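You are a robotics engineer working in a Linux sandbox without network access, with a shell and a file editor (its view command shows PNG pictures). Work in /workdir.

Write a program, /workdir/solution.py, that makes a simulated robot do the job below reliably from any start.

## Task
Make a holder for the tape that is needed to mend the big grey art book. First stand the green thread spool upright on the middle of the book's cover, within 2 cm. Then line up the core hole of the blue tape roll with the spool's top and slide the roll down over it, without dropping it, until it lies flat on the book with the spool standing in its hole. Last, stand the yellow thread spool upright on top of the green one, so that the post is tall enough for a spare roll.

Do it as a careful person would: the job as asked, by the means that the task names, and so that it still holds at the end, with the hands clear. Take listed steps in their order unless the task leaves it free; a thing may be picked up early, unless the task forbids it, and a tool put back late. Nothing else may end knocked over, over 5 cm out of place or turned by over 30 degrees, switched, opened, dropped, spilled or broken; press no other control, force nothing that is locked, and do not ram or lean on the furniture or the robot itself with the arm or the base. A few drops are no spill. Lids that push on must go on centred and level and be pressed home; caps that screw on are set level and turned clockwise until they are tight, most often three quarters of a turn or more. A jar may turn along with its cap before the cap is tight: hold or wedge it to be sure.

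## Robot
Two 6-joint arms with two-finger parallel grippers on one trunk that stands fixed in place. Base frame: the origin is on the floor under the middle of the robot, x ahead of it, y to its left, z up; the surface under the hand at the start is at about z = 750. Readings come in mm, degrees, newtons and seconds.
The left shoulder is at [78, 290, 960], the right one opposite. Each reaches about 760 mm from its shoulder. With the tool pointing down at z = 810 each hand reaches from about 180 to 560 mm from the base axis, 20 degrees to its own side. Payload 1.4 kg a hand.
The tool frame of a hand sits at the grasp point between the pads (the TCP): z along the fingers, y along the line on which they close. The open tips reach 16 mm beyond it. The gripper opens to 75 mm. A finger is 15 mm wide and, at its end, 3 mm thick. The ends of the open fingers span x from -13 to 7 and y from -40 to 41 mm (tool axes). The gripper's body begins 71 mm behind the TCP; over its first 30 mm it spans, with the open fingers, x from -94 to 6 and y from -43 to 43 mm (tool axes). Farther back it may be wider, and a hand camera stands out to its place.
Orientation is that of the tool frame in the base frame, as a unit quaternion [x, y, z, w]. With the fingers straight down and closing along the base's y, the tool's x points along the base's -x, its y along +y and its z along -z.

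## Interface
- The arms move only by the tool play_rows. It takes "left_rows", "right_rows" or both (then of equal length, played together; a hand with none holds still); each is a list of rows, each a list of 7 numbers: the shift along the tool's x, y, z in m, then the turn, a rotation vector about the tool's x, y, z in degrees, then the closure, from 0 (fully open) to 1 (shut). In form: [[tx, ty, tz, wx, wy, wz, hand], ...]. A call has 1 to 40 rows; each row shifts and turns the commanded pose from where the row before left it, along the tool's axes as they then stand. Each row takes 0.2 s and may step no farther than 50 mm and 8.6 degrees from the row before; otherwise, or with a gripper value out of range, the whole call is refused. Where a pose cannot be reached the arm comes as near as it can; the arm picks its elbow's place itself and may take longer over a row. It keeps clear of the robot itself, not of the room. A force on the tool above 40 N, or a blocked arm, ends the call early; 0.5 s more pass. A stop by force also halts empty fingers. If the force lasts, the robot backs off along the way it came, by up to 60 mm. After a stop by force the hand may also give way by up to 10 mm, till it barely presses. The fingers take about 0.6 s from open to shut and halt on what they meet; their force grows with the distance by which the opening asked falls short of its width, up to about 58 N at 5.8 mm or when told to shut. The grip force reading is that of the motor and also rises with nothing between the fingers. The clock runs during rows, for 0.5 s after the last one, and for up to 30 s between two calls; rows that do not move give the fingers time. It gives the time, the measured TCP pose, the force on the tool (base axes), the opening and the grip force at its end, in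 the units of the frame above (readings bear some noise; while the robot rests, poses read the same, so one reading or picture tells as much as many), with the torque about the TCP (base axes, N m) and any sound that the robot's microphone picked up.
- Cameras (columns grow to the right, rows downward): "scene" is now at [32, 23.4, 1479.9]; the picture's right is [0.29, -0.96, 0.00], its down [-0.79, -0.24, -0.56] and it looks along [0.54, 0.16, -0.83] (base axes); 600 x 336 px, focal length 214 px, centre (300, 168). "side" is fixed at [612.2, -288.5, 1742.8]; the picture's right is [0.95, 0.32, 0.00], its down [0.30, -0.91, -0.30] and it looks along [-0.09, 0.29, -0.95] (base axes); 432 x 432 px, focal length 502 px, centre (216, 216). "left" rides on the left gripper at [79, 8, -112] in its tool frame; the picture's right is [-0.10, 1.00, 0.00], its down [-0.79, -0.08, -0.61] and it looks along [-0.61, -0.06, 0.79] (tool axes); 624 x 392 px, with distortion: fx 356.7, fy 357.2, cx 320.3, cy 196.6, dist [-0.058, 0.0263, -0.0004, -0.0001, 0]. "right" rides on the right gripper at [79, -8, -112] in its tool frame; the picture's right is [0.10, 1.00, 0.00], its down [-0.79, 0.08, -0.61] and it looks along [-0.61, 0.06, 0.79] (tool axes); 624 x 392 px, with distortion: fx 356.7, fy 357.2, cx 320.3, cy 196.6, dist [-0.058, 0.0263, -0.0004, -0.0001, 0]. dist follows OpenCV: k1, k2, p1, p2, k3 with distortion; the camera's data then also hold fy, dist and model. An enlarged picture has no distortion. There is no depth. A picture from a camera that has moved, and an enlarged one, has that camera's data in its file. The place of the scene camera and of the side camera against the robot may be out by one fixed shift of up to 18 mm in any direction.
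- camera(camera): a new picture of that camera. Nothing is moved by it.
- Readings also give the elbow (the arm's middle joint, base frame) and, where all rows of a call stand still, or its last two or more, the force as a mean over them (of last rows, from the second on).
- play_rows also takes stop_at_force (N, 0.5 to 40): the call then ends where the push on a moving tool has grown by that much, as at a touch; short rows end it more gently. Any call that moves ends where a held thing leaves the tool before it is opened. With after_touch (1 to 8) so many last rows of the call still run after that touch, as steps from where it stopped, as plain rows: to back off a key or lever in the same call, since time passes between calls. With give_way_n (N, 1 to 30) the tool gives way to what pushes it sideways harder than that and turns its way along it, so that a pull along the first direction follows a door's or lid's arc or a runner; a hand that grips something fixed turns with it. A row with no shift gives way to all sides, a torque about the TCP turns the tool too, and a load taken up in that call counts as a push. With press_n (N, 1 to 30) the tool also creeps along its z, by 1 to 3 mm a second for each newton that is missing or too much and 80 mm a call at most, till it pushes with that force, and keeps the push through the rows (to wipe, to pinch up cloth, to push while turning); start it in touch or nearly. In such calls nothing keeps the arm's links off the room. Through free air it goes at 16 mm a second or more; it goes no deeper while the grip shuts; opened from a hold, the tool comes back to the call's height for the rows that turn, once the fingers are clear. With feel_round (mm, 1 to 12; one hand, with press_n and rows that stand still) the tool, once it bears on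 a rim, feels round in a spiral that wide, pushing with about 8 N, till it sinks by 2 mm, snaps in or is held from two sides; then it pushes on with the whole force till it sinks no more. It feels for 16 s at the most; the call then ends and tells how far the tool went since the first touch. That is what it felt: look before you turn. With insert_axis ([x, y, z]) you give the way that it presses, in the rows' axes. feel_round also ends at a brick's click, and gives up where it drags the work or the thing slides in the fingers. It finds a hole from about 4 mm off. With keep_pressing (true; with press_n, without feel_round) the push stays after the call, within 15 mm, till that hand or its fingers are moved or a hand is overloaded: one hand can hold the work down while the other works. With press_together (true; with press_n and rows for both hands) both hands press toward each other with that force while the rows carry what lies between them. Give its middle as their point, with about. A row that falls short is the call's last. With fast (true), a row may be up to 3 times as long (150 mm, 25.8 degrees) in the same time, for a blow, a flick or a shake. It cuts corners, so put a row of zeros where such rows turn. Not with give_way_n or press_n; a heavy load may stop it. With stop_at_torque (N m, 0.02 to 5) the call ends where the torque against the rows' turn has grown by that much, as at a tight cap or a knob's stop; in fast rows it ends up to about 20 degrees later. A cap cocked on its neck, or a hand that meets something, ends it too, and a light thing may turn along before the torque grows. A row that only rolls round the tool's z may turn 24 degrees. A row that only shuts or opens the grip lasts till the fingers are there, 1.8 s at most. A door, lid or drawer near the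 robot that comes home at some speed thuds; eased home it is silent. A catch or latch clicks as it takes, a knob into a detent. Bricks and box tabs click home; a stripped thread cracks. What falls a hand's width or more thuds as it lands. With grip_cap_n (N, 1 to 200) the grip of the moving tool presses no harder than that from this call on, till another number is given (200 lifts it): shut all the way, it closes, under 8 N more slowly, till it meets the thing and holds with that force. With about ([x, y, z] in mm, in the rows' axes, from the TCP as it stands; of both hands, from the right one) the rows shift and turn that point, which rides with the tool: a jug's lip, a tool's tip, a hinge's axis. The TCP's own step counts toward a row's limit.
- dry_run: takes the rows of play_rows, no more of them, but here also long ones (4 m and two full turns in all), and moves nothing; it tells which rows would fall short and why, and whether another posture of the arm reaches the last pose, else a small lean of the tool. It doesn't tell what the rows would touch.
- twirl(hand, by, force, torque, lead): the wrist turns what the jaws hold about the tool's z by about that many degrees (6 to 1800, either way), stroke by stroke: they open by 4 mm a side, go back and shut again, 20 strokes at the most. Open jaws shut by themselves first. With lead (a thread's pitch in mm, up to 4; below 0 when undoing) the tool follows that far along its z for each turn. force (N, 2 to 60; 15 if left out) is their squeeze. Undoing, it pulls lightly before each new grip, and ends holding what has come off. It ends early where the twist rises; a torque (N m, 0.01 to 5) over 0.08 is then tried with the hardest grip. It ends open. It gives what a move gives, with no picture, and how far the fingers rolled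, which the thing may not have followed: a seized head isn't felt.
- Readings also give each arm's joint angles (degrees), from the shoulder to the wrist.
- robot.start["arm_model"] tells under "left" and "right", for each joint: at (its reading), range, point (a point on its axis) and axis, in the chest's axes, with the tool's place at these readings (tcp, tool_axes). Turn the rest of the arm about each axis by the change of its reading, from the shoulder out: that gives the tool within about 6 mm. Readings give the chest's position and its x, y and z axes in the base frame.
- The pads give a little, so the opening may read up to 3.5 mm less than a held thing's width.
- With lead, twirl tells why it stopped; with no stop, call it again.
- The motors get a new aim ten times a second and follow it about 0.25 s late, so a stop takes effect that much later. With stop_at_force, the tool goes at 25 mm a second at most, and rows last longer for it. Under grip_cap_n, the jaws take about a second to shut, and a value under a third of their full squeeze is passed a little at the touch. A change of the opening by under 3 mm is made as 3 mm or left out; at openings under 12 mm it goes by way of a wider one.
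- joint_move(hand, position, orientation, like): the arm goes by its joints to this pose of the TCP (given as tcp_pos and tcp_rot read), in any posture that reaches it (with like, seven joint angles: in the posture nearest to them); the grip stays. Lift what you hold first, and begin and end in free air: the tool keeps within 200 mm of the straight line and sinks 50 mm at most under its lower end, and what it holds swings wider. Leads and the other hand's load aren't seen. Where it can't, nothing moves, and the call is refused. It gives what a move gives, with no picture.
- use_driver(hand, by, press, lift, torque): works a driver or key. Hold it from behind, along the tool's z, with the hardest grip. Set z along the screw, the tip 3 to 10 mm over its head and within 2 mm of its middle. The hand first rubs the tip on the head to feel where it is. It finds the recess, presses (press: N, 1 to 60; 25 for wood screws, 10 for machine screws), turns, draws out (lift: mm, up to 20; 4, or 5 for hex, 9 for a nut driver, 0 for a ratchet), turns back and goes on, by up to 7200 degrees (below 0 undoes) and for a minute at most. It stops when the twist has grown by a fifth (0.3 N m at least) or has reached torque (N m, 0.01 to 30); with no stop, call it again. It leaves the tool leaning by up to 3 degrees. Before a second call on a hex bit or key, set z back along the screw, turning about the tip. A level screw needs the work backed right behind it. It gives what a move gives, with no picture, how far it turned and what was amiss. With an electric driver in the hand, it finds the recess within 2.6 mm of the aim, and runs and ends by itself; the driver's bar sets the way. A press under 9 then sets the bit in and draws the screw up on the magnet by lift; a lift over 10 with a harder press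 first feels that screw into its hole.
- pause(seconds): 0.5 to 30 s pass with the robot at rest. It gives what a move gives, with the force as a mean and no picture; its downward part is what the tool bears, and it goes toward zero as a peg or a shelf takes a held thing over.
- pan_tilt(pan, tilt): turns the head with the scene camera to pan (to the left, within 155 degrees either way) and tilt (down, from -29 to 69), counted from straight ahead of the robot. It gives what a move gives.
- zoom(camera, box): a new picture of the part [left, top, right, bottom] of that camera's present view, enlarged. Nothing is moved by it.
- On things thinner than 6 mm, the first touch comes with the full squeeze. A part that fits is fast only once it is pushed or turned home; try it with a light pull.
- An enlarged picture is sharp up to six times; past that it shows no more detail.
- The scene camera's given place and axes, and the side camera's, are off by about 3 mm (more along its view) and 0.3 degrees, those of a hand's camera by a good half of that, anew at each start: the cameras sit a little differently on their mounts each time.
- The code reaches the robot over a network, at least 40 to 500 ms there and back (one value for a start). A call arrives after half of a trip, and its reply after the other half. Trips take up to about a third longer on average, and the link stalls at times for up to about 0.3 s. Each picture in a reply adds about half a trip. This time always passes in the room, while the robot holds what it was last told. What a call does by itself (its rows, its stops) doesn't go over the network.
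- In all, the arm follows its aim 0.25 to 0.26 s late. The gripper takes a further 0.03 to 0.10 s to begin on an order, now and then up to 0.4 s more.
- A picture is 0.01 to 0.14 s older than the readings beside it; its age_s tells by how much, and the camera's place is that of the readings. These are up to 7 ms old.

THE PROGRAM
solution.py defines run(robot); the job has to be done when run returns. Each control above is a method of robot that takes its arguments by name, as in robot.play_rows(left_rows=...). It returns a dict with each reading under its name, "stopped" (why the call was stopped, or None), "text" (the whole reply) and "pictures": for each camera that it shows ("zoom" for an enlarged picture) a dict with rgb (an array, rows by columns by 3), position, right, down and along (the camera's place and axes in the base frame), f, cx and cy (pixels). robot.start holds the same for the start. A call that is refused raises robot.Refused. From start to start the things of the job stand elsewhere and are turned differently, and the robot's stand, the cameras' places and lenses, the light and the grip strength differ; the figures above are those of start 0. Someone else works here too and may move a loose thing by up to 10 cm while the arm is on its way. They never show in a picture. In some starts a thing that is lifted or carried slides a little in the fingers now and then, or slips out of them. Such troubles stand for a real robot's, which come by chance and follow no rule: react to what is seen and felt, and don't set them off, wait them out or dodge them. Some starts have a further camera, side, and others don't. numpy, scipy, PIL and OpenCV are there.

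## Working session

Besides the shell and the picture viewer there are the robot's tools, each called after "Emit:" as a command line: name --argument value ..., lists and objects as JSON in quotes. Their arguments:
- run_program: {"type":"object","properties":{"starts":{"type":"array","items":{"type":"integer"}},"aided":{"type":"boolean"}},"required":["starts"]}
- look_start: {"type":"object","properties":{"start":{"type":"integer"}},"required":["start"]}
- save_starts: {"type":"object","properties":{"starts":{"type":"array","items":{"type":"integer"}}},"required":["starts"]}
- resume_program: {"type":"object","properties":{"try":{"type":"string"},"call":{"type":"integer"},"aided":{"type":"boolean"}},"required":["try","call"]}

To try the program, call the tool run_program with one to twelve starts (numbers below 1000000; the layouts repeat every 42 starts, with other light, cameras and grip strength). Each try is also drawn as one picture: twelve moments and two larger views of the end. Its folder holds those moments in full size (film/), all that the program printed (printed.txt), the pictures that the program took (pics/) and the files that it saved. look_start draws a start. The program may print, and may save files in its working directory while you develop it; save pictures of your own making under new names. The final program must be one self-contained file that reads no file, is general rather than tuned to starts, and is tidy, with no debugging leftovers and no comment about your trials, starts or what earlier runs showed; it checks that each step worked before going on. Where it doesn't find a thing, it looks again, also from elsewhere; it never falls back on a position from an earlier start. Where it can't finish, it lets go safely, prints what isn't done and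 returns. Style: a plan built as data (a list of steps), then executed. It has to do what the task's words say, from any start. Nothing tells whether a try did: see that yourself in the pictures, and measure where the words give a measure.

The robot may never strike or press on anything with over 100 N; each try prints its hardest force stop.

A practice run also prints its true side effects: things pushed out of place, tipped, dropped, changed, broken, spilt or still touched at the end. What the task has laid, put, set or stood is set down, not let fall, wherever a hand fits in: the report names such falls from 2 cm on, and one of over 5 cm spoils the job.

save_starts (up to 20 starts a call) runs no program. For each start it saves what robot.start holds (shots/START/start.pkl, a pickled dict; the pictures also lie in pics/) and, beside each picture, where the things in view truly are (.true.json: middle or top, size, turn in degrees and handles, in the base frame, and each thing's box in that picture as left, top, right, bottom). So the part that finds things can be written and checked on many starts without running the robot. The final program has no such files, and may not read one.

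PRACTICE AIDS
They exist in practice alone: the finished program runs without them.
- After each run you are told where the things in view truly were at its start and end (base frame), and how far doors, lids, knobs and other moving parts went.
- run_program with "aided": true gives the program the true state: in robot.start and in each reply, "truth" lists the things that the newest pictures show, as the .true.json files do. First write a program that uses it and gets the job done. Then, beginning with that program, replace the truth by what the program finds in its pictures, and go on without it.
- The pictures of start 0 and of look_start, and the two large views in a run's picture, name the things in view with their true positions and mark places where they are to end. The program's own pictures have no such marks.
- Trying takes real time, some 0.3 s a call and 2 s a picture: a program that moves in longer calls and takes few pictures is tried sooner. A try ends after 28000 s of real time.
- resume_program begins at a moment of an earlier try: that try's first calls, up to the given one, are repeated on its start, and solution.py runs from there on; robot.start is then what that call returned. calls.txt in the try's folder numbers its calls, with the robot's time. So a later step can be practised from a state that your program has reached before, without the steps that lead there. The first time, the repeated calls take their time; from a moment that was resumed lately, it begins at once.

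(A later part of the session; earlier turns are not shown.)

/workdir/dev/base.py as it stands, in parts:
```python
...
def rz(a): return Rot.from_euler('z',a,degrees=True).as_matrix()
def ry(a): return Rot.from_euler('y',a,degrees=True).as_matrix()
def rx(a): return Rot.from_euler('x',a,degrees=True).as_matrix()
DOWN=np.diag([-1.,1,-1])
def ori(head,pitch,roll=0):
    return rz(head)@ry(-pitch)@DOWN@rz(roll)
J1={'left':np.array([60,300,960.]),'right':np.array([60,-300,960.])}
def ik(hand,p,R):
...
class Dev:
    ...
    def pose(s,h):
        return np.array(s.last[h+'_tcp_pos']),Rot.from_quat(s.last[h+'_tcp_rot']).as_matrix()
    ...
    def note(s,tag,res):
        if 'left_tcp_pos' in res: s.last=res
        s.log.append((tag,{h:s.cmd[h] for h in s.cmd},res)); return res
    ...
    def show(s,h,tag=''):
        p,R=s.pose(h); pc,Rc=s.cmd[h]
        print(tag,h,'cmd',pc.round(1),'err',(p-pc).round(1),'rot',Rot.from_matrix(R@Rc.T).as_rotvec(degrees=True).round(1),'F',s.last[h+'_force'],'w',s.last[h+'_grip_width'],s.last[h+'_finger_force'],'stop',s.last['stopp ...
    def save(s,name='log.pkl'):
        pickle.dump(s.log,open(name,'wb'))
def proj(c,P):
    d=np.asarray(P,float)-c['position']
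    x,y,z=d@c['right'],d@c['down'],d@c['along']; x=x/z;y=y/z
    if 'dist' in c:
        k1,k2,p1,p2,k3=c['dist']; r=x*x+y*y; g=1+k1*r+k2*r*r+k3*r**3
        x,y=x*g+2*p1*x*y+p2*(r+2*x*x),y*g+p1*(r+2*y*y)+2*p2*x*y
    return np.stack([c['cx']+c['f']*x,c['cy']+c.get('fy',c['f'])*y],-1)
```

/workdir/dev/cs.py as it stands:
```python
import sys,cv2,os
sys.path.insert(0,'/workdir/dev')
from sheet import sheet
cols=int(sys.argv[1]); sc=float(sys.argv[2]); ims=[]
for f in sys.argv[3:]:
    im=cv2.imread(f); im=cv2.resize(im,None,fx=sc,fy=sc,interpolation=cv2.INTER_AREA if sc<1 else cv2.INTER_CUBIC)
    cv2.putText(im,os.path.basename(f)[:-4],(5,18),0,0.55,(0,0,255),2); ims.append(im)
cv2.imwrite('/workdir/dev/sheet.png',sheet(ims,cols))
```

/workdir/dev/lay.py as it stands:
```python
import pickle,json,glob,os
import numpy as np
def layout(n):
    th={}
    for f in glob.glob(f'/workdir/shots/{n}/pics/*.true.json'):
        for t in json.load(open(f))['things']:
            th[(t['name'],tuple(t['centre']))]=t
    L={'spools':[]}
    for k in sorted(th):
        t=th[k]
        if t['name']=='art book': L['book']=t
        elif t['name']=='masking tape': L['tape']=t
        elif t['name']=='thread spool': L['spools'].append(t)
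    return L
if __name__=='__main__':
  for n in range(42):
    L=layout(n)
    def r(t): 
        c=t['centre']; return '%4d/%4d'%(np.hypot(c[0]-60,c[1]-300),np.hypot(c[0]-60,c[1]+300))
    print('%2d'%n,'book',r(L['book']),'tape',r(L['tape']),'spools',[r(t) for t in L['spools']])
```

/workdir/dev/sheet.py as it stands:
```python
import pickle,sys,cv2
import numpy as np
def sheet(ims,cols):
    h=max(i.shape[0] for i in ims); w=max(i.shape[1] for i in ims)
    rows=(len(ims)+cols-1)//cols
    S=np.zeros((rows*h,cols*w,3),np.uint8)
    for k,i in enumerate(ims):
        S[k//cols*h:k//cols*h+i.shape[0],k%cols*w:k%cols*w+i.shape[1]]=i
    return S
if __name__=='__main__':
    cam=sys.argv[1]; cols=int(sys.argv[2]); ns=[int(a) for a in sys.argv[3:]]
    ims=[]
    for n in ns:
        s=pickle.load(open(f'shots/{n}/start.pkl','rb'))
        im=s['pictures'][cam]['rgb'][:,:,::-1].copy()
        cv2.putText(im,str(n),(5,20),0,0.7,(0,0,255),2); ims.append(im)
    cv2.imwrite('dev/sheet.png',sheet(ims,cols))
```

View /workdir/dev/sheet.png

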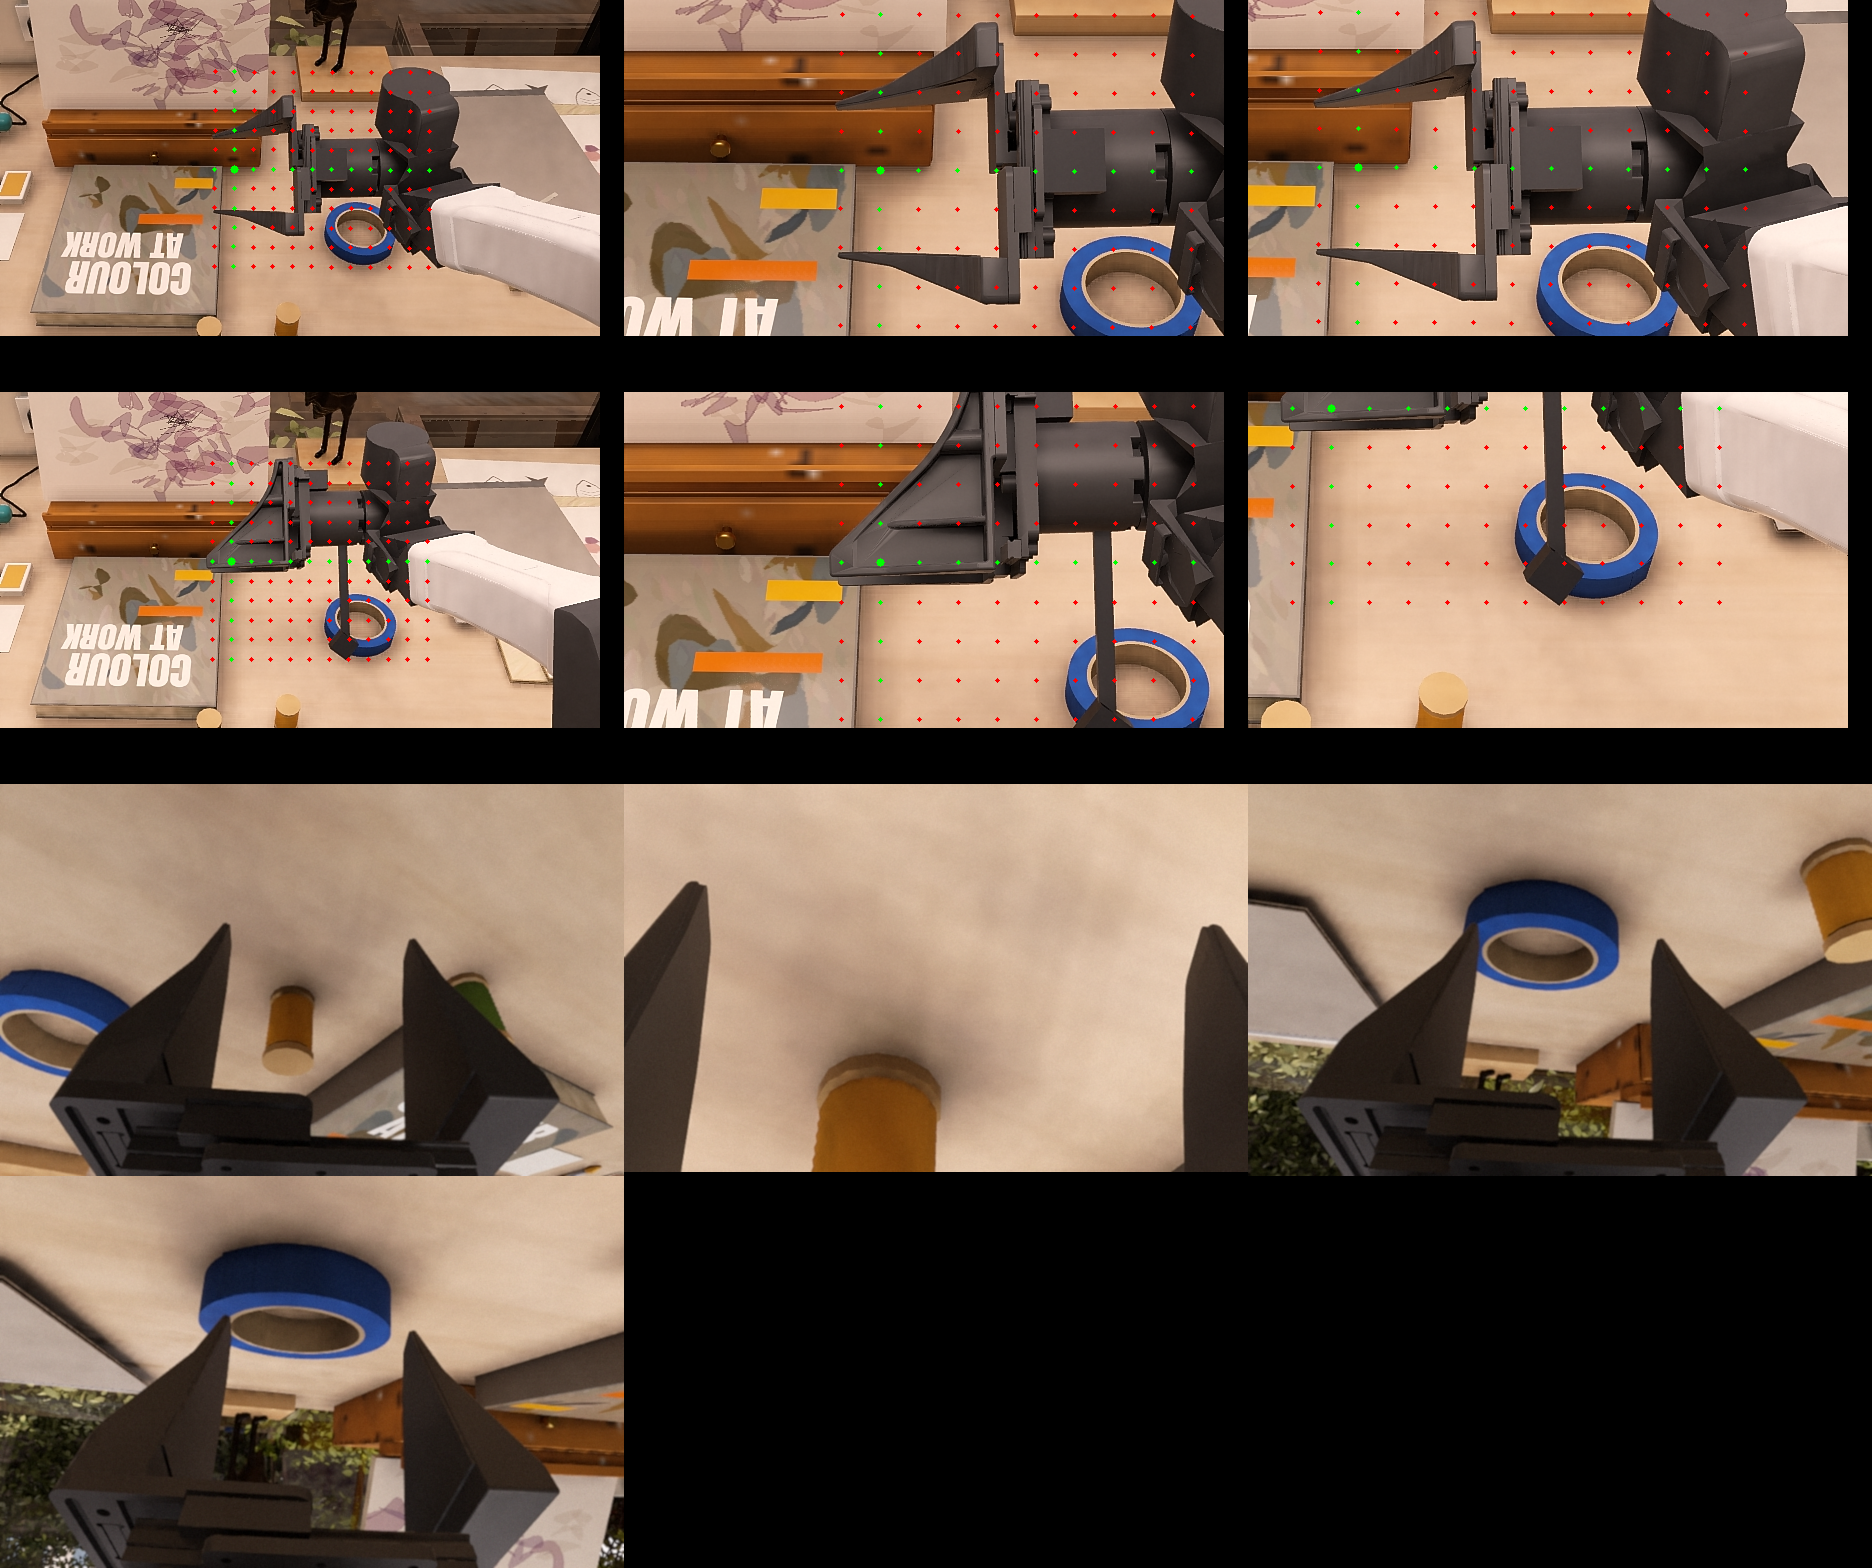

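```bash
cd /workdir
cat > dev/reach.py <<'E'
import sys; sys.path.insert(0,'/workdir/dev')
from base import *
def body(w):
    P=[]
    for s in (1,-1):
        P+=[(7,s*(w/2+23),-60),(-85,s*(w/2+23),-60),(6,s*43,-71),(-94,s*43,-71),(6,s*43,-101),(-94,s*43,-101),(-30,s*(w/2+11),-20),(7,s*(w/2+11),-20)]
    a=np.array([-.61,0,.79]);dn=np.array([-.79,0,-.61]);c=np.array([85.7,0,-120.7])
    for i in(1,-1):
        for j in(1,-1):
            for k in(1,-1): P.append(c+11*i*a+11*j*dn+[0,19*k,0])
    return np.array(P,float)
B=body(32)
for tau in (0,10,15,20,25,30,35,40):
    best=(0,)
    for side in (1,-1):
      for phi in range(0,125,5):
        for th in range(-20,70,3):
            R=rz(side*phi)@rx(side*-tau)@ry(-th)@DOWN
            y=R[:,1]*side*-1   # toward ring centre
            if y[2]<-1e-6: R=rz(side*phi)@rx(side*tau)@ry(-th)@DOWN; y=-side*R[:,1]
            tips=np.array([(x,s*19,16) for x in(7,-3) for s in(1,-1)])@R.T
            z=753-tips[:,2].min()+(4 if tau==0 else 0)
            if z+(B@R.T)[:,2].min()<765: continue
            yh=y*[1,1,0];yh/=np.linalg.norm(yh)
            off=(R@[-2,0,6])*[1,1,0]+46*yh
            lo,hi=400,800
            for _ in range(9):
                m=(lo+hi)/2
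                q,d=ik('right',np.array([60+m,-300,z])-off,R)
                if d<511: lo=m
                else: hi=m
            if abs(q[5])<112 and abs(q[3])<84 and abs(q[4])<84 and lo>best[0]: best=(round(lo),side,phi,th,q.round())
    print(tau,best)
E
python3 dev/reach.py
```

```text
0 (707, -1, 20, 52, array([ -1.,  82.,  30.,  17., -15.,  12.]))
10 (710, -1, 30, 49, array([ -1.,  82.,  30.,  20., -15.,  27.]))
15 (718, 1, 35, 49, array([  1.,  82.,  31.,  19.,  16., -33.]))
20 (727, 1, 35, 49, array([  2.,  83.,  29.,  17.,  13., -36.]))
25 (736, 1, 40, 49, array([  2.,  83.,  30.,  15.,  15., -43.]))
30 (746, -1, 45, 49, array([ -1.,  84.,  31.,  12., -17.,  49.]))
35 (755, -1, 50, 49, array([ -0.,  84.,  31.,   9., -19.,  56.]))
40 (765, 1, 50, 49, array([  1.,  86.,  30.,   5.,  17., -58.]))
```

```bash
cd /workdir && python3 - <<'E'
import sys; sys.path.insert(0,'/workdir/dev')
from base import *
np.set_printoptions(suppress=True,linewidth=200)
for run in ('004_start0','006_start0'):
  log=pickle.load(open(f'runs/{run}/log.pkl','rb'))
  prev=None
  for tag,cmd,r in log:
    if 'right_tcp_pos' not in r or tag in('again','far','zero','back','pt','zero2','zero3','zero4'): continue
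    qc=ik('right',*cmd['right'])[0]
    j=r['right_joint angles']; qm=np.array([j[0],j[1],j[3],j[4],90-j[5],j[6]])
    qi=ik('right',np.array(r['right_tcp_pos']),Rot.from_quat(r['right_tcp_rot']).as_matrix())[0]
    if prev is not None: print('%5s'%tag,'dq',(qm-prev).round(1),'e',(qc-qm).round(1),'ik-read',(qi-qm).round(1))
    prev=qm
E
```

```text
 park dq [ 0.   0.   0.  -0.1  0.   0. ] e [-0.3 -0.   0.2 -0.   0.2 -0.6] ik-read [-0.  -0.1 -0.   0.1  0.   0. ]
   m0 dq [ 68.9  24.4 -15.2  -9.6   0.5   9.3] e [ 0.3  0.3 -0.6  0.8 -0.3 -0.4] ik-read [-0.  -0.  -0.1  0.  -0.  -0. ]
   m1 dq [ 10.5  10.6  -6.7 -13.2   0.3   0.3] e [ 0.2  0.8 -1.1  0.  -0.1 -0.2] ik-read [ 0.1  0.1 -0.2  0.1 -0.  -0. ]
   m2 dq [  2.4   7.1 -11.4  -6.   -0.2   1.9] e [ 0.2  1.1 -1.5  0.5 -0.3  0.2] ik-read [-0.1  0.  -0.   0.   0.   0. ]
   m3 dq [-17.8  -7.7  17.5 -18.5  -1.1   1.6] e [-0.2 -1.2  0.4 -0.4 -0.   0.2] ik-read [ 0.  -0.1  0.   0.   0.   0. ]
   m4 dq [ -2.8   6.   -0.2 -21.2   1.5  -1.5] e [-0.2  0.3 -0.7 -0.4  0.2 -0.5] ik-read [ 0.1 -0.1  0.   0.   0.  -0.1]
   m5 dq [ -0.7   7.7 -16.6   2.5   0.8  -0.6] e [-0.3  0.9 -0.7  0.4  0.1 -0.3] ik-read [-0.  -0.   0.2 -0.1  0.   0.1]
   m6 dq [  3.  -14.   17.5  17.3  -2.1   2.1] e [ 0.3 -0.9 -0.3  1.  -0.2  0.2] ik-read [-0.  -0.  -0.   0.1  0.  -0. ]
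   m7 dq [ 5.8 -8.6 -0.8 39.4  0.6 -3.8] e [-0.1 -0.8  0.1  0.5 -0.1 -0.4] ik-read [-0.1  0.1 -0.  -0.   0.   0. ]
   dx dq [-0.2  0.1  0.1  0.   0.  -0.2] e [ 0.  -0.4 -0.7  0.7 -0.1 -0.3] ik-read [ 0.   0.1 -0.2  0.2 -0.   0. ]
   dx dq [ 0.   0.  -0.6  0.1  0.  -0.1] e [-0.1  0.1 -0.9  0.9 -0.1 -0.3] ik-read [ 0.  -0.  -0.1  0.1  0.   0.1]
   dx dq [ 0.   0.  -0.8  0.4  0.   0. ] e [-0.2  0.6 -0.8  0.7 -0.1 -0.4] ik-read [-0.1  0.1 -0.1  0.1 -0.   0. ]
   dx dq [-0.1  0.4 -0.9  0.4  0.  -0.1] e [-0.1  0.7 -0.6  0.6 -0.1 -0.3] ik-read [ 0.   0.1 -0.1  0.1 -0.   0. ]
   dx dq [-0.1  0.6 -0.6  0.1  0.  -0.2] e [-0.1  0.5 -0.8  0.7 -0.1 -0.2] ik-read [ 0.  0.  0. -0. -0. -0.]
   dx dq [ 0.   0.3 -0.6  0.4  0.   0. ] e [-0.2  0.7 -0.9  0.6 -0.1 -0.3] ik-read [ 0.   0.  -0.1 -0.  -0.   0. ]
  -dx dq [ 0.  -0.1 -0.1 -0.1  0.   0. ] e [-0.1  0.3 -0.1  0.4 -0.1 -0.2] ik-read [ 0.   0.   0.1 -0.1 -0.1  0. ]
  -dx dq [0.  0.  0.6 0.  0.  0. ] e [-0.  -0.1  0.1  0.2 -0.1 -0.1] ik-read [-0.   0.1 -0.   0.   0.  -0. ]
  -dx dq [ 0.   0.   0.6 -0.1  0.   0. ] e [ 0.  -0.6  0.2  0.  -0.1 -0.1] ik-read [ 0.   0.1 -0.1  0.2 -0.   0. ]
  -dx dq [ 0.1 -0.2  0.8 -0.2  0.   0. ] e [ 0.  -0.9  0.1 -0.  -0.1  0. ] ik-read [-0.  -0.1  0.1 -0.  -0.  -0. ]
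  -dx dq [ 0.1 -0.5  0.5 -0.1  0.   0. ] e [ 0.  -0.9  0.4 -0.2 -0.1  0.1] ik-read [-0.  -0.1  0.1 -0.1 -0.   0. ]
  -dx dq [ 0.1 -0.6  1.  -0.4  0.   0.1] e [-0.  -0.8  0.1 -0.  -0.1  0.1] ik-read [-0. -0.  0. -0. -0.  0.]
   dz dq [-0.1 -0.1  0.   0.1  0.  -0.1] e [ 0.1 -0.7 -0.4  0.3 -0.1  0.2] ik-read [ 0.   0.   0.  -0.  -0.   0.1]
   dz dq [ 0.   0.  -0.3  0.4  0.   0. ] e [ 0.1 -0.7 -0.5  0.4 -0.1  0.2] ik-read [ 0. -0.  0. -0. -0. -0.]
   dz dq [ 0.   0.  -0.2  0.3  0.   0. ] e [ 0.1 -0.7 -0.8  0.6 -0.1  0.2] ik-read [ 0.   0.  -0.1  0.1 -0.1 -0. ]
   dz dq [ 0.   0.  -0.1  0.3  0.   0. ] e [ 0.1 -0.6 -1.2  0.7 -0.1  0.2] ik-read [-0.   0.  -0.1  0.  -0.1  0.1]
   dz dq [ 0.1  0.  -0.7  0.4  0.   0.1] e [-0.  -0.6 -0.9  0.8 -0.1  0.1] ik-read [ 0.  -0.   0.  -0.  -0.   0.1]
   dz dq [ 0.   0.  -0.6  0.5  0.   0. ] e [-0.  -0.6 -0.8  0.7 -0.1  0.1] ik-read [-0.  -0.  -0.1  0.1 -0.   0. ]
  -dz dq [-0.1 -0.1  0.   0.   0.   0. ] e [ 0.1 -0.5 -0.3  0.3 -0.1  0.1] ik-read [ 0.   0.1 -0.  -0.1 -0.   0. ]
  -dz dq [ 0.   0.   0.3 -0.4  0.   0. ] e [ 0.1 -0.5 -0.2  0.2 -0.1  0.1] ik-read [ 0.  0.  0.  0. -0. -0.]
  -dz dq [ 0.   0.   0.3 -0.3  0.   0. ] e [ 0.1 -0.6  0.   0.1 -0.1  0.1] ik-read [ 0. -0.  0. -0. -0.  0.]
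  -dz dq [ 0.1  0.   0.4 -0.5  0.   0. ] e [-0.  -0.6  0.1  0.1 -0.1  0.1] ik-read [-0.  -0.   0.1 -0.  -0.   0. ]
  -dz dq [ 0.  -0.1  0.9 -0.5  0.   0. ] e [-0.  -0.5 -0.4  0.1 -0.1  0.1] ik-read [-0. -0.  0. -0. -0.  0.]
  -dz dq [-0.1  0.   0.5 -0.5  0.   0. ] e [ 0.1 -0.5 -0.4  0.2 -0.1  0.1] ik-read [ 0. -0.  0.  0. -0. -0.]
   jm dq [0.  0.  0.1 0.1 0.  0. ] e [ 0.1 -0.5 -0.5  0.1 -0.1  0.1] ik-read [ 0.   0.  -0.1  0.  -0.1  0. ]
    a dq [ -0.6  -9.3   2.  -33.1  29.9 -48.7] e [-0.3 -0.3 -0.4 -0.4  0.2 -0.3] ik-read [-0.  -0.  -0.  -0.  -0.1  0.1]
    a dq [  0.    9.9  18.1 -77.4  40.6 -15.5] e [ 0.1  0.2 -0.2  0.1  0.2 -0.2] ik-read [-0.1  0.   0.  -0.   0.  -0. ]
    a dq [ -2.1  11.8 -17.8   6.1   2.5  89.4] e [-0.2  0.6 -0.3 -0.3  0.1  0.4] ik-read [-0.1  0.1 -0.  -0.2  0.1  0.2]
    a dq [  1.6 -21.2  -1.   70.9 -42.6 -74.1] e [ 0.2 -0.8  0.3 -0.  -0.3 -0.1] ik-read [-0.1  0.1 -0.   0.1  0.2 -0.1]
    a dq [ -3.9  10.2  -1.2  11.9 -28.7  23.6] e [-0.2  0.6 -0.6  0.4 -0.1  0.4] ik-read [ 0.   0.   0.  -0.  -0.1 -0. ]
   up dq [ 12.1  17.2 -10.8   3.4  -1.6   4.3] e [ 0.1  0.3  0.1  0.2 -0.3  0.2] ik-read [-0.  -0.1  0.  -0.1 -0.   0. ]
   m0 dq [  0.1   3.7   6.6 -10.6   0.    0.1] e [ 0.   0.6  1.  -0.7 -0.3  0.1] ik-read [-0.1  0.1 -0.1  0.1  0.  -0. ]
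   up dq [ 0.  -2.7 -6.3 10.6  0.   0. ] e [ 0.  -0.7 -0.2  0.2 -0.3  0.1] ik-read [ 0.  -0.   0.   0.1 -0.1  0.1]
   up dq [-17.1  -1.5   1.4 -20.8  -0.5   0.8] e [ 0.1  0.7 -0.4 -0.1  0.2  0.4] ik-read [ 0.  -0.   0.1 -0.1 -0.   0. ]
   m1 dq [ -0.1   4.1   6.8 -11.5   0.1   0. ] e [ 0.2  0.8  0.  -0.   0.1  0.4] ik-read [-0.   0.1 -0.1  0.1  0.  -0. ]
   up dq [ 0.1 -2.4 -6.9 11.1  0.   0.1] e [ 0.1 -1.  -0.3  0.3  0.1  0.3] ik-read [ 0.  -0.   0.1 -0.1 -0.  -0. ]
   up dq [ -0.5  -0.7  10.1 -21.4   0.3  -0.1] e [-0.  -1.1  0.9 -0.8  0.3 -0.1] ik-read [ 0.  -0.   0.   0.   0.1 -0. ]
   m2 dq [  0.1   5.1   4.2 -10.8   0.    0. ] e [-0.1 -0.   1.4 -0.8  0.3 -0.1] ik-read [ 0.   0.  -0.  -0.  -0.1  0.1]
   up dq [-0.1 -5.3 -3.   9.8  0.   0. ] e [-0.  -0.9 -0.3  0.2  0.3 -0.1] ik-read [ 0.   0.   0.  -0.1  0.1 -0. ]
```

```bash
cd /workdir && cat >> dev/base.py <<'E'
def cyl_path(h,p0,R0,p1,R1,step=30,turn=6):
    def pol(p,R):
        d=p-J1[h]; a=np.degrees(np.arctan2(d[1],d[0])); return np.array([a,np.hypot(d[0],d[1]),d[2]]),rz(-a)@R
    c0,L0=pol(p0,R0); c1,L1=pol(p1,R1)
    w=Rot.from_matrix(L0.T@L1).as_rotvec(degrees=True)
    dist=np.linalg.norm([np.radians(c1[0]-c0[0])*max(c0[1],c1[1]),*(c1-c0)[1:]])
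    n=int(max(1,np.ceil(dist/step),np.ceil((np.linalg.norm(w)+abs(c1[0]-c0[0]))/turn)))
    out=[]
    for t in np.arange(1,n+1)/n:
        c=c0+t*(c1-c0); out.append((J1[h]+rz(c[0])@[c[1],0,c[2]],rz(c[0])@L0@Rot.from_rotvec(w*t,degrees=True).as_matrix()))
    return out
def swing(d,h,p,R,tag='',hold=1,step=30,quiet=False,**kw):
    rows=[]
    for pi,Ri in cyl_path(h,*d.cmd[h],np.array(p,float),R,step): rows+=d.rows(h,pi,Ri,n=1)
    rows+=[[0,0,0,0,0,0,d.grip[h]]]*hold
    while rows:
        res=d.note(tag,d.r.play_rows(**{h+'_rows':rows[:40]},**kw)); rows=rows[40:]
        for k in res:
            if 'reach' in k or 'short' in k: print('!!',k,res[k])
    if not quiet: d.show(h,tag)
def settle(d,h,p,R,n=4,tol=1.0):
    errs=[]
    for k in range(n):
        pm,Rm=d.pose(h); e=p-pm; errs.append(e.round(1).tolist())
        if np.linalg.norm(e)<tol: break
        pc,Rc=d.cmd[h]
        swing(d,h,pc+e,R,'settle',quiet=True)
    print('   settle',errs,(p-d.pose(h)[0]).round(1))
def pose_at(h,c,back,z,pmin=10,yaw=0):
    v=np.array(c,float)-J1[h]; a=np.degrees(np.arctan2(v[1],v[0])); r=np.hypot(v[0],v[1])-back
    while True:
        p=J1[h]+rz(a)@[r,0,z-960]
        for pt in range(pmin,53,2):
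            if ik(h,p,ori(a+yaw,pt))[1]<503: return p,ori(a+yaw,pt)
        r-=10
E
cat > dev/exp3.py <<'E'
def run(robot):
  d=Dev(robot)
  try:
    park={'left':([200,520,1000],ori(50,10)),'right':([200,-520,1000],ori(-50,10))}
    for h in park: swing(d,h,*park[h],'park',quiet=True)
    d.note('pt',robot.pan_tilt(pan=0,tilt=52))
    c=d.note('scene',robot.camera(camera='scene'))['pictures']['scene']
    def truth(): return d.log[-1][2]['truth']
    def zoom(P,tag):
        uv=proj(c,P); d.note(tag,robot.zoom(camera='scene',box=[int(v) for v in (*uv.min(0),*uv.max(0))]))
    T=truth()
    zoom([(280,420,750),(280,-450,750),(900,-450,750),(900,450,750)],'wide')
    book=[t for t in T if t['name']=='art book'][0]['centre']; ring=[t for t in T if t['name']=='masking tape'][0]['centre']
    sp=[t['centre'] for t in T if t['name']=='thread spool']
    zoom(np.array(book)+[(170,170,20),(-170,-170,0),(170,-170,20),(-170,170,0)],'book')
    zoom(np.array(sp[0])+[(100,100,20),(-100,-100,0)],'spool')
    def look(h,c,back,z,tag,pmin=10,yaw=0):
        p,R=pose_at(h,c,back,z,pmin,yaw); swing(d,h,p,R,tag,quiet=True)
        if z<845: settle(d,h,p,R)
        d.note(tag,robot.camera(camera=h))
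    for s in sp:
        swing(d,'right',*pose_at('right',s,60,920),quiet=True)
        look('right',s,50,870,'spoolfar'); look('right',s,20,835,'spoolnear',25)
        swing(d,'right',*pose_at('right',s,60,920),quiet=True)
    look('right',ring,110,880,'ringfar'); look('right',ring,50,835,'ringnear',35)
    swing(d,'right',*pose_at('right',ring,110,920),quiet=True)
    swing(d,'right',*park['right'],quiet=True)
    look('left',book,200,950,'book0',0); look('left',book,200,950,'book1',10,35); look('left',book,200,950,'book2',10,-35)
    look('left',book,100,900,'book3'); look('left',book,30,860,'book4',30); look('left',book,0,830,'book5',30)
  finally:
    d.save()
E
cat dev/base.py dev/exp3.py > solution.py
```

```text
(no output)
```

Emit:
run_program --starts '[1,6,9,16,18,36]' --aided true

```text
start 1: the program ran to its end; ended at 79 s after 53 calls; force stops 0; side effects: none; picture: runs/007_start1/film.png
truly, at the start (base frame, mm): thread spool middle [535.0, -141.0, 777.0], turned 179.0 degrees; art book middle [641.0, 113.0, 768.0], turned 11.0 degrees; masking tape middle [739.0, -177.0, 762.0], turned -123.0 degrees; thread spool middle [502.0, -252.0, 777.0], turned 148.0 degrees
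truly, at the end (base frame, mm): thread spool middle [535.0, -141.0, 777.0], turned 179.0 degrees; art book middle [641.0, 113.0, 768.0], turned 11.0 degrees; masking tape middle [739.0, -177.0, 762.0], turned -123.0 degrees; thread spool middle [502.0, -252.0, 777.0], turned 148.0 degrees; watercolour pan middle [770.0, 375.0, 758.0], turned 180.0 degrees; blank watercolour board middle [665.0, 405.0, 751.0], turned -90.0 degrees; table easel drawer middle [938.0, 130.0, 776.0], slid to 0.0 (shut 0.0, open 150.0); flower study middle [932.0, 129.0, 969.0], turned -90.0 degrees; table easel middle [975.0, 130.0, 971.0], turned -90.0 degrees; watercolour pan middle [770.0, 435.0, 758.0], turned 180.0 degrees; wash brush middle [725.0, 515.0, 755.0], turned -178.0 degrees
truly, parts that move: table easel drawer slides from 0 (shut) to 150 (open) mm: 0 at the start, 0 to 0 on the way, 0 at the end
   settle [[-0.3, -0.3, 4.0], [-0.3, 0.8, 1.8], [0.5, 0.9, 0.8], [1.6, 0.4, 0.8]] [2.4 0.8 0.9]
   settle [[-0.2, -0.5, 7.3], [0.9, -0.3, 1.6], [1.8, 0.3, 1.1], [-1.5, 0.0, -2.9]] [-2.1  0.2 -3.1]
   settle [[1.1, 2.4, -4.6], [0.6, -0.5, 1.3], [-3.3, -1.5, -2.5], [2.9, 0.5, 12.6]] [ -4.   -0.8 -10.9]
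   settle [[3.8, 0.6, -3.0], [-2.5, 0.2, -1.4], [-1.7, -0.0, 4.2], [2.7, -1.2, 9.9]] [ 2.3 -0.4  1.3]

start 6: the program ran to its end; ended at 87 s after 53 calls; force stops 0; side effects: none; picture: runs/007_start6/film.png
truly, at the start (base frame, mm): thread spool middle [578.0, -164.0, 777.0], turned -111.0 degrees; art book middle [603.0, 59.0, 768.0], turned -173.0 degrees; masking tape middle [579.0, -323.0, 762.0], turned 66.0 degrees; thread spool middle [397.0, -222.0, 777.0], turned -81.0 degrees
truly, at the end (base frame, mm): thread spool middle [578.0, -164.0, 777.0], turned -111.0 degrees; art book middle [603.0, 59.0, 768.0], turned -173.0 degrees; masking tape middle [579.0, -323.0, 762.0], turned 66.0 degrees; thread spool middle [397.0, -222.0, 777.0], turned -81.0 degrees; watercolour pan middle [720.0, 275.0, 758.0], turned 180.0 degrees; blank watercolour board middle [615.0, 305.0, 751.0], turned -90.0 degrees; table easel drawer middle [888.0, 30.0, 776.0], slid to 0.0 (shut 0.0, open 150.0); watercolour pan middle [720.0, 335.0, 758.0], turned 180.0 degrees; flower study middle [882.0, 29.0, 969.0], turned -90.0 degrees; table easel middle [925.0, 30.0, 971.0], turned -90.0 degrees; wash brush middle [675.0, 415.0, 755.0], turned -178.0 degrees; paint dryer middle [825.0, 397.0, 784.0], turned 0.0 degrees
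truly, parts that move: table easel drawer slides from 0 (shut) to 150 (open) mm: 0 at the start, 0 to 0 on the way, 0 at the end
   settle [[0.8, 1.0, 5.5], [2.9, 0.8, 5.1], [-2.1, -0.8, -4.0], [-0.7, -0.5, -1.0]] [ 0.6 -0.4 -0.1]
   settle [[0.8, -0.8, 0.8], [0.8, -0.5, 0.9], [0.6, 0.2, 0.8], [0.1, 1.2, 0.9]] [0.4 0.5 0.7]
   settle [[-0.5, -1.0, 1.0], [0.4, -1.1, 2.1], [0.7, 0.9, 2.0], [1.9, 0.7, 2.3]] [0.6 0.1 0.2]
   settle [[-1.4, 0.6, -4.3], [2.4, -1.5, 10.2], [-2.2, 1.0, -9.9], [2.6, -1.2, 9.1]] [-1.8  1.4 -8.5]

start 9: the program ran to its end; ended at 71 s after 51 calls; force stops 0; side effects: none; picture: runs/007_start9/film.png
truly, at the start (base frame, mm): thread spool middle [477.0, -143.0, 777.0], turned -81.0 degrees; art book middle [655.0, -25.0, 768.0], turned -176.0 degrees; masking tape middle [786.0, -311.0, 762.0], turned -46.0 degrees; thread spool middle [451.0, -398.0, 777.0], turned -121.0 degrees
truly, at the end (base frame, mm): thread spool middle [477.0, -143.0, 777.0], turned -81.0 degrees; art book middle [655.0, -25.0, 768.0], turned -176.0 degrees; masking tape middle [786.0, -311.0, 762.0], turned -46.0 degrees; thread spool middle [451.0, -398.0, 777.0], turned -121.0 degrees; blank watercolour board middle [715.0, 205.0, 751.0], turned -90.0 degrees; watercolour pan middle [820.0, 175.0, 758.0], turned 180.0 degrees; watercolour pan middle [820.0, 235.0, 758.0], turned 180.0 degrees; table easel drawer middle [988.0, -70.0, 776.0], slid to 0.0 (shut 0.0, open 150.0); wash brush middle [775.0, 315.0, 755.0], turned -178.0 degrees; flower study middle [982.0, -71.0, 969.0], turned -90.0 degrees; table easel middle [1025.0, -70.0, 971.0], turned -90.0 degrees
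truly, parts that move: table easel drawer slides from 0 (shut) to 150 (open) mm: 0 at the start, 0 to 0 on the way, 0 at the end
   settle [[-0.1, 0.4, 2.2], [0.4, 0.4, 1.8], [-0.1, 0.1, -0.2]] [-0.1  0.1 -0.2]
   settle [[0.1, -1.1, 3.5], [0.2, -1.0, 1.3], [1.6, 0.5, 0.3], [1.3, 0.2, 0.1]] [-1.7  0.6 -2.4]
   settle [[2.8, 1.6, -3.8], [-4.2, 1.0, -4.0], [3.9, -1.1, 18.1], [-4.8, -1.0, -15.6]] [ 6.2 -1.1 20. ]
   settle [[1.8, -2.5, -6.5], [-1.1, 0.3, 0.4], [-1.1, 0.4, 0.4], [-1.2, 0.5, 0.7]] [ 0.6 -0.3  4.8]

start 16: the program ran to its end; ended at 69 s after 50 calls; force stops 0; side effects: none; picture: runs/007_start16/film.png
truly, at the start (base frame, mm): thread spool middle [398.0, -274.0, 777.0], turned -162.0 degrees; art book middle [618.0, -66.0, 768.0], turned 84.0 degrees; masking tape middle [724.0, -325.0, 762.0], turned -115.0 degrees; thread spool middle [454.0, -366.0, 777.0], turned 127.0 degrees
truly, at the end (base frame, mm): thread spool middle [398.0, -274.0, 777.0], turned -162.0 degrees; art book middle [618.0, -66.0, 768.0], turned 84.0 degrees; masking tape middle [724.0, -325.0, 762.0], turned -115.0 degrees; thread spool middle [483.0, -420.0, 777.0], turned 126.0 degrees; blank watercolour board middle [665.0, 155.0, 751.0], turned -90.0 degrees; watercolour pan middle [770.0, 125.0, 758.0], turned -180.0 degrees; watercolour pan middle [770.0, 185.0, 758.0], turned -180.0 degrees; table easel drawer middle [938.0, -120.0, 776.0], slid to 0.0 (shut 0.0, open 150.0); flower study middle [932.0, -120.0, 969.0], turned -90.0 degrees; table easel middle [975.0, -120.0, 971.0], turned -90.0 degrees; wash brush middle [725.0, 265.0, 755.0], turned -178.0 degrees
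truly, parts that move: table easel drawer slides from 0 (shut) to 150 (open) mm: 0 at the start, 0 to 0 on the way, 0 at the end
   settle [[-0.3, 1.4, -0.1], [-0.0, -0.1, 0.2]] [-0.  -0.1  0.2]
   settle [[1.1, 0.3, 3.7], [1.3, -0.1, 1.2], [1.4, -0.8, 0.6], [-1.4, 0.3, -2.1]] [-1.9  0.3 -2.2]
   settle [[0.0, 1.4, -4.6], [-1.8, 0.8, -3.9], [0.9, -0.1, 4.9], [2.0, -0.4, 5.1]] [-2.5 -0.1 -6.9]
   settle [[2.3, -0.8, -7.9], [2.1, -1.0, 6.2], [-3.3, 2.6, -2.9], [2.0, -1.4, 9.4]] [-2.4  1.4 -4.8]

start 18: the program ran to its end; ended at 65 s after 43 calls; force stops 0; side effects: none; picture: runs/007_start18/film.png
truly, at the start (base frame, mm): thread spool middle [380.0, -136.0, 777.0], turned 74.0 degrees; art book middle [573.0, -16.0, 768.0], turned 50.0 degrees; masking tape middle [472.0, -363.0, 762.0], turned -50.0 degrees; thread spool middle [306.0, -146.0, 777.0], turned -170.0 degrees
truly, at the end (base frame, mm): thread spool middle [380.0, -136.0, 777.0], turned 74.0 degrees; art book middle [492.0, -3.0, 768.0], turned 51.0 degrees; masking tape middle [472.0, -363.0, 762.0], turned -50.0 degrees; thread spool middle [306.0, -146.0, 777.0], turned -170.0 degrees; blank watercolour board middle [792.0, 64.0, 751.0], turned -135.0 degrees; watercolour pan middle [845.0, -32.0, 758.0], turned 135.0 degrees; drawing folder middle [279.0, -718.0, 766.0], turned 137.0 degrees; watercolour pan middle [887.0, 11.0, 758.0], turned 135.0 degrees; sketchbook middle [124.0, -746.0, 761.0], turned 137.0 degrees; sketchbook middle [141.0, -750.0, 755.0], turned 132.0 degrees; wash brush middle [912.0, 99.0, 755.0], turned 137.0 degrees; table easel drawer middle [791.0, -324.0, 776.0], slid to 0.0 (shut 0.0, open 150.0); flower study middle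 [786.0, -320.0, 969.0], turned -135.0 degrees; table easel middle [817.0, -350.0, 971.0], turned -135.0 degrees
truly, parts that move: table easel drawer slides from 0 (shut) to 150 (open) mm: 0 at the start, 0 to 0 on the way, 0 at the end
   settle [[-0.5, -0.1, 0.7]] [-0.5 -0.1  0.7]
   settle [[-0.9, -0.2, -0.6], [0.2, 0.1, 0.4]] [0.2 0.1 0.4]
   settle [[-1.7, 0.4, -3.1], [0.3, 0.1, -0.3]] [ 0.3  0.1 -0.3]
   settle [[1.2, 0.3, -4.5], [0.4, 0.3, -1.4], [-0.8, 0.7, 1.4], [0.4, 0.2, 4.4]] [ 1.1 -1.1  3.8]

start 36: the program ran to its end; ended at 70 s after 51 calls; force stops 0; side effects: none; picture: runs/007_start36/film.png
truly, at the start (base frame, mm): thread spool middle [528.0, -183.0, 777.0], turned 22.0 degrees; art book middle [437.0, -1.0, 768.0], turned 133.0 degrees; masking tape middle [743.0, -47.0, 762.0], turned 44.0 degrees; thread spool middle [623.0, -241.0, 777.0], turned 69.0 degrees; blank watercolour board middle [361.0, 297.0, 751.0], turned -45.0 degrees; watercolour pan middle [456.0, 350.0, 758.0], turned -135.0 degrees; watercolour pan middle [414.0, 392.0, 758.0], turned -135.0 degrees; wash brush middle [325.0, 417.0, 755.0], turned -133.0 degrees
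truly, at the end (base frame, mm): thread spool middle [528.0, -183.0, 777.0], turned 22.0 degrees; art book middle [437.0, -1.0, 768.0], turned 133.0 degrees; masking tape middle [743.0, -47.0, 762.0], turned 44.0 degrees; thread spool middle [623.0, -241.0, 777.0], turned 69.0 degrees; blank watercolour board middle [361.0, 297.0, 751.0], turned -45.0 degrees; watercolour pan middle [456.0, 350.0, 758.0], turned -135.0 degrees; watercolour pan middle [414.0, 392.0, 758.0], turned -135.0 degrees; table easel drawer middle [748.0, 296.0, 776.0], slid to 0.0 (shut 0.0, open 150.0); flower study middle [744.0, 291.0, 969.0], turned -45.0 degrees
truly, parts that move: light box power switch turns from 0 (shut) to 50 (open) degrees: -0 at the start, -0 to -0 on the way, -0 at the end; table easel drawer slides from 0 (shut) to 150 (open) mm: 0 at the start, 0 to 0 on the way, 0 at the end
   settle [[1.8, -0.1, 4.0], [2.7, 0.4, 2.5], [-2.7, -0.5, -3.4], [-2.0, -0.7, -1.9]] [-0.   0.   0.9]
   settle [[1.7, -1.4, 4.6], [0.4, -1.1, 0.3], [-0.4, -0.6, -0.6]] [-0.4 -0.6 -0.6]
   settle [[-1.4, 0.7, -9.3], [-1.0, 0.4, -0.1], [2.2, 1.2, 9.9], [-1.9, -0.1, -7.2]] [2.1 0.8 5.7]
   settle [[2.6, -1.6, -3.3], [0.5, 0.1, 1.6], [-0.9, 1.1, -0.3], [-1.0, 1.1, -0.4]] [-1.7  1.4 -0.5]
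```

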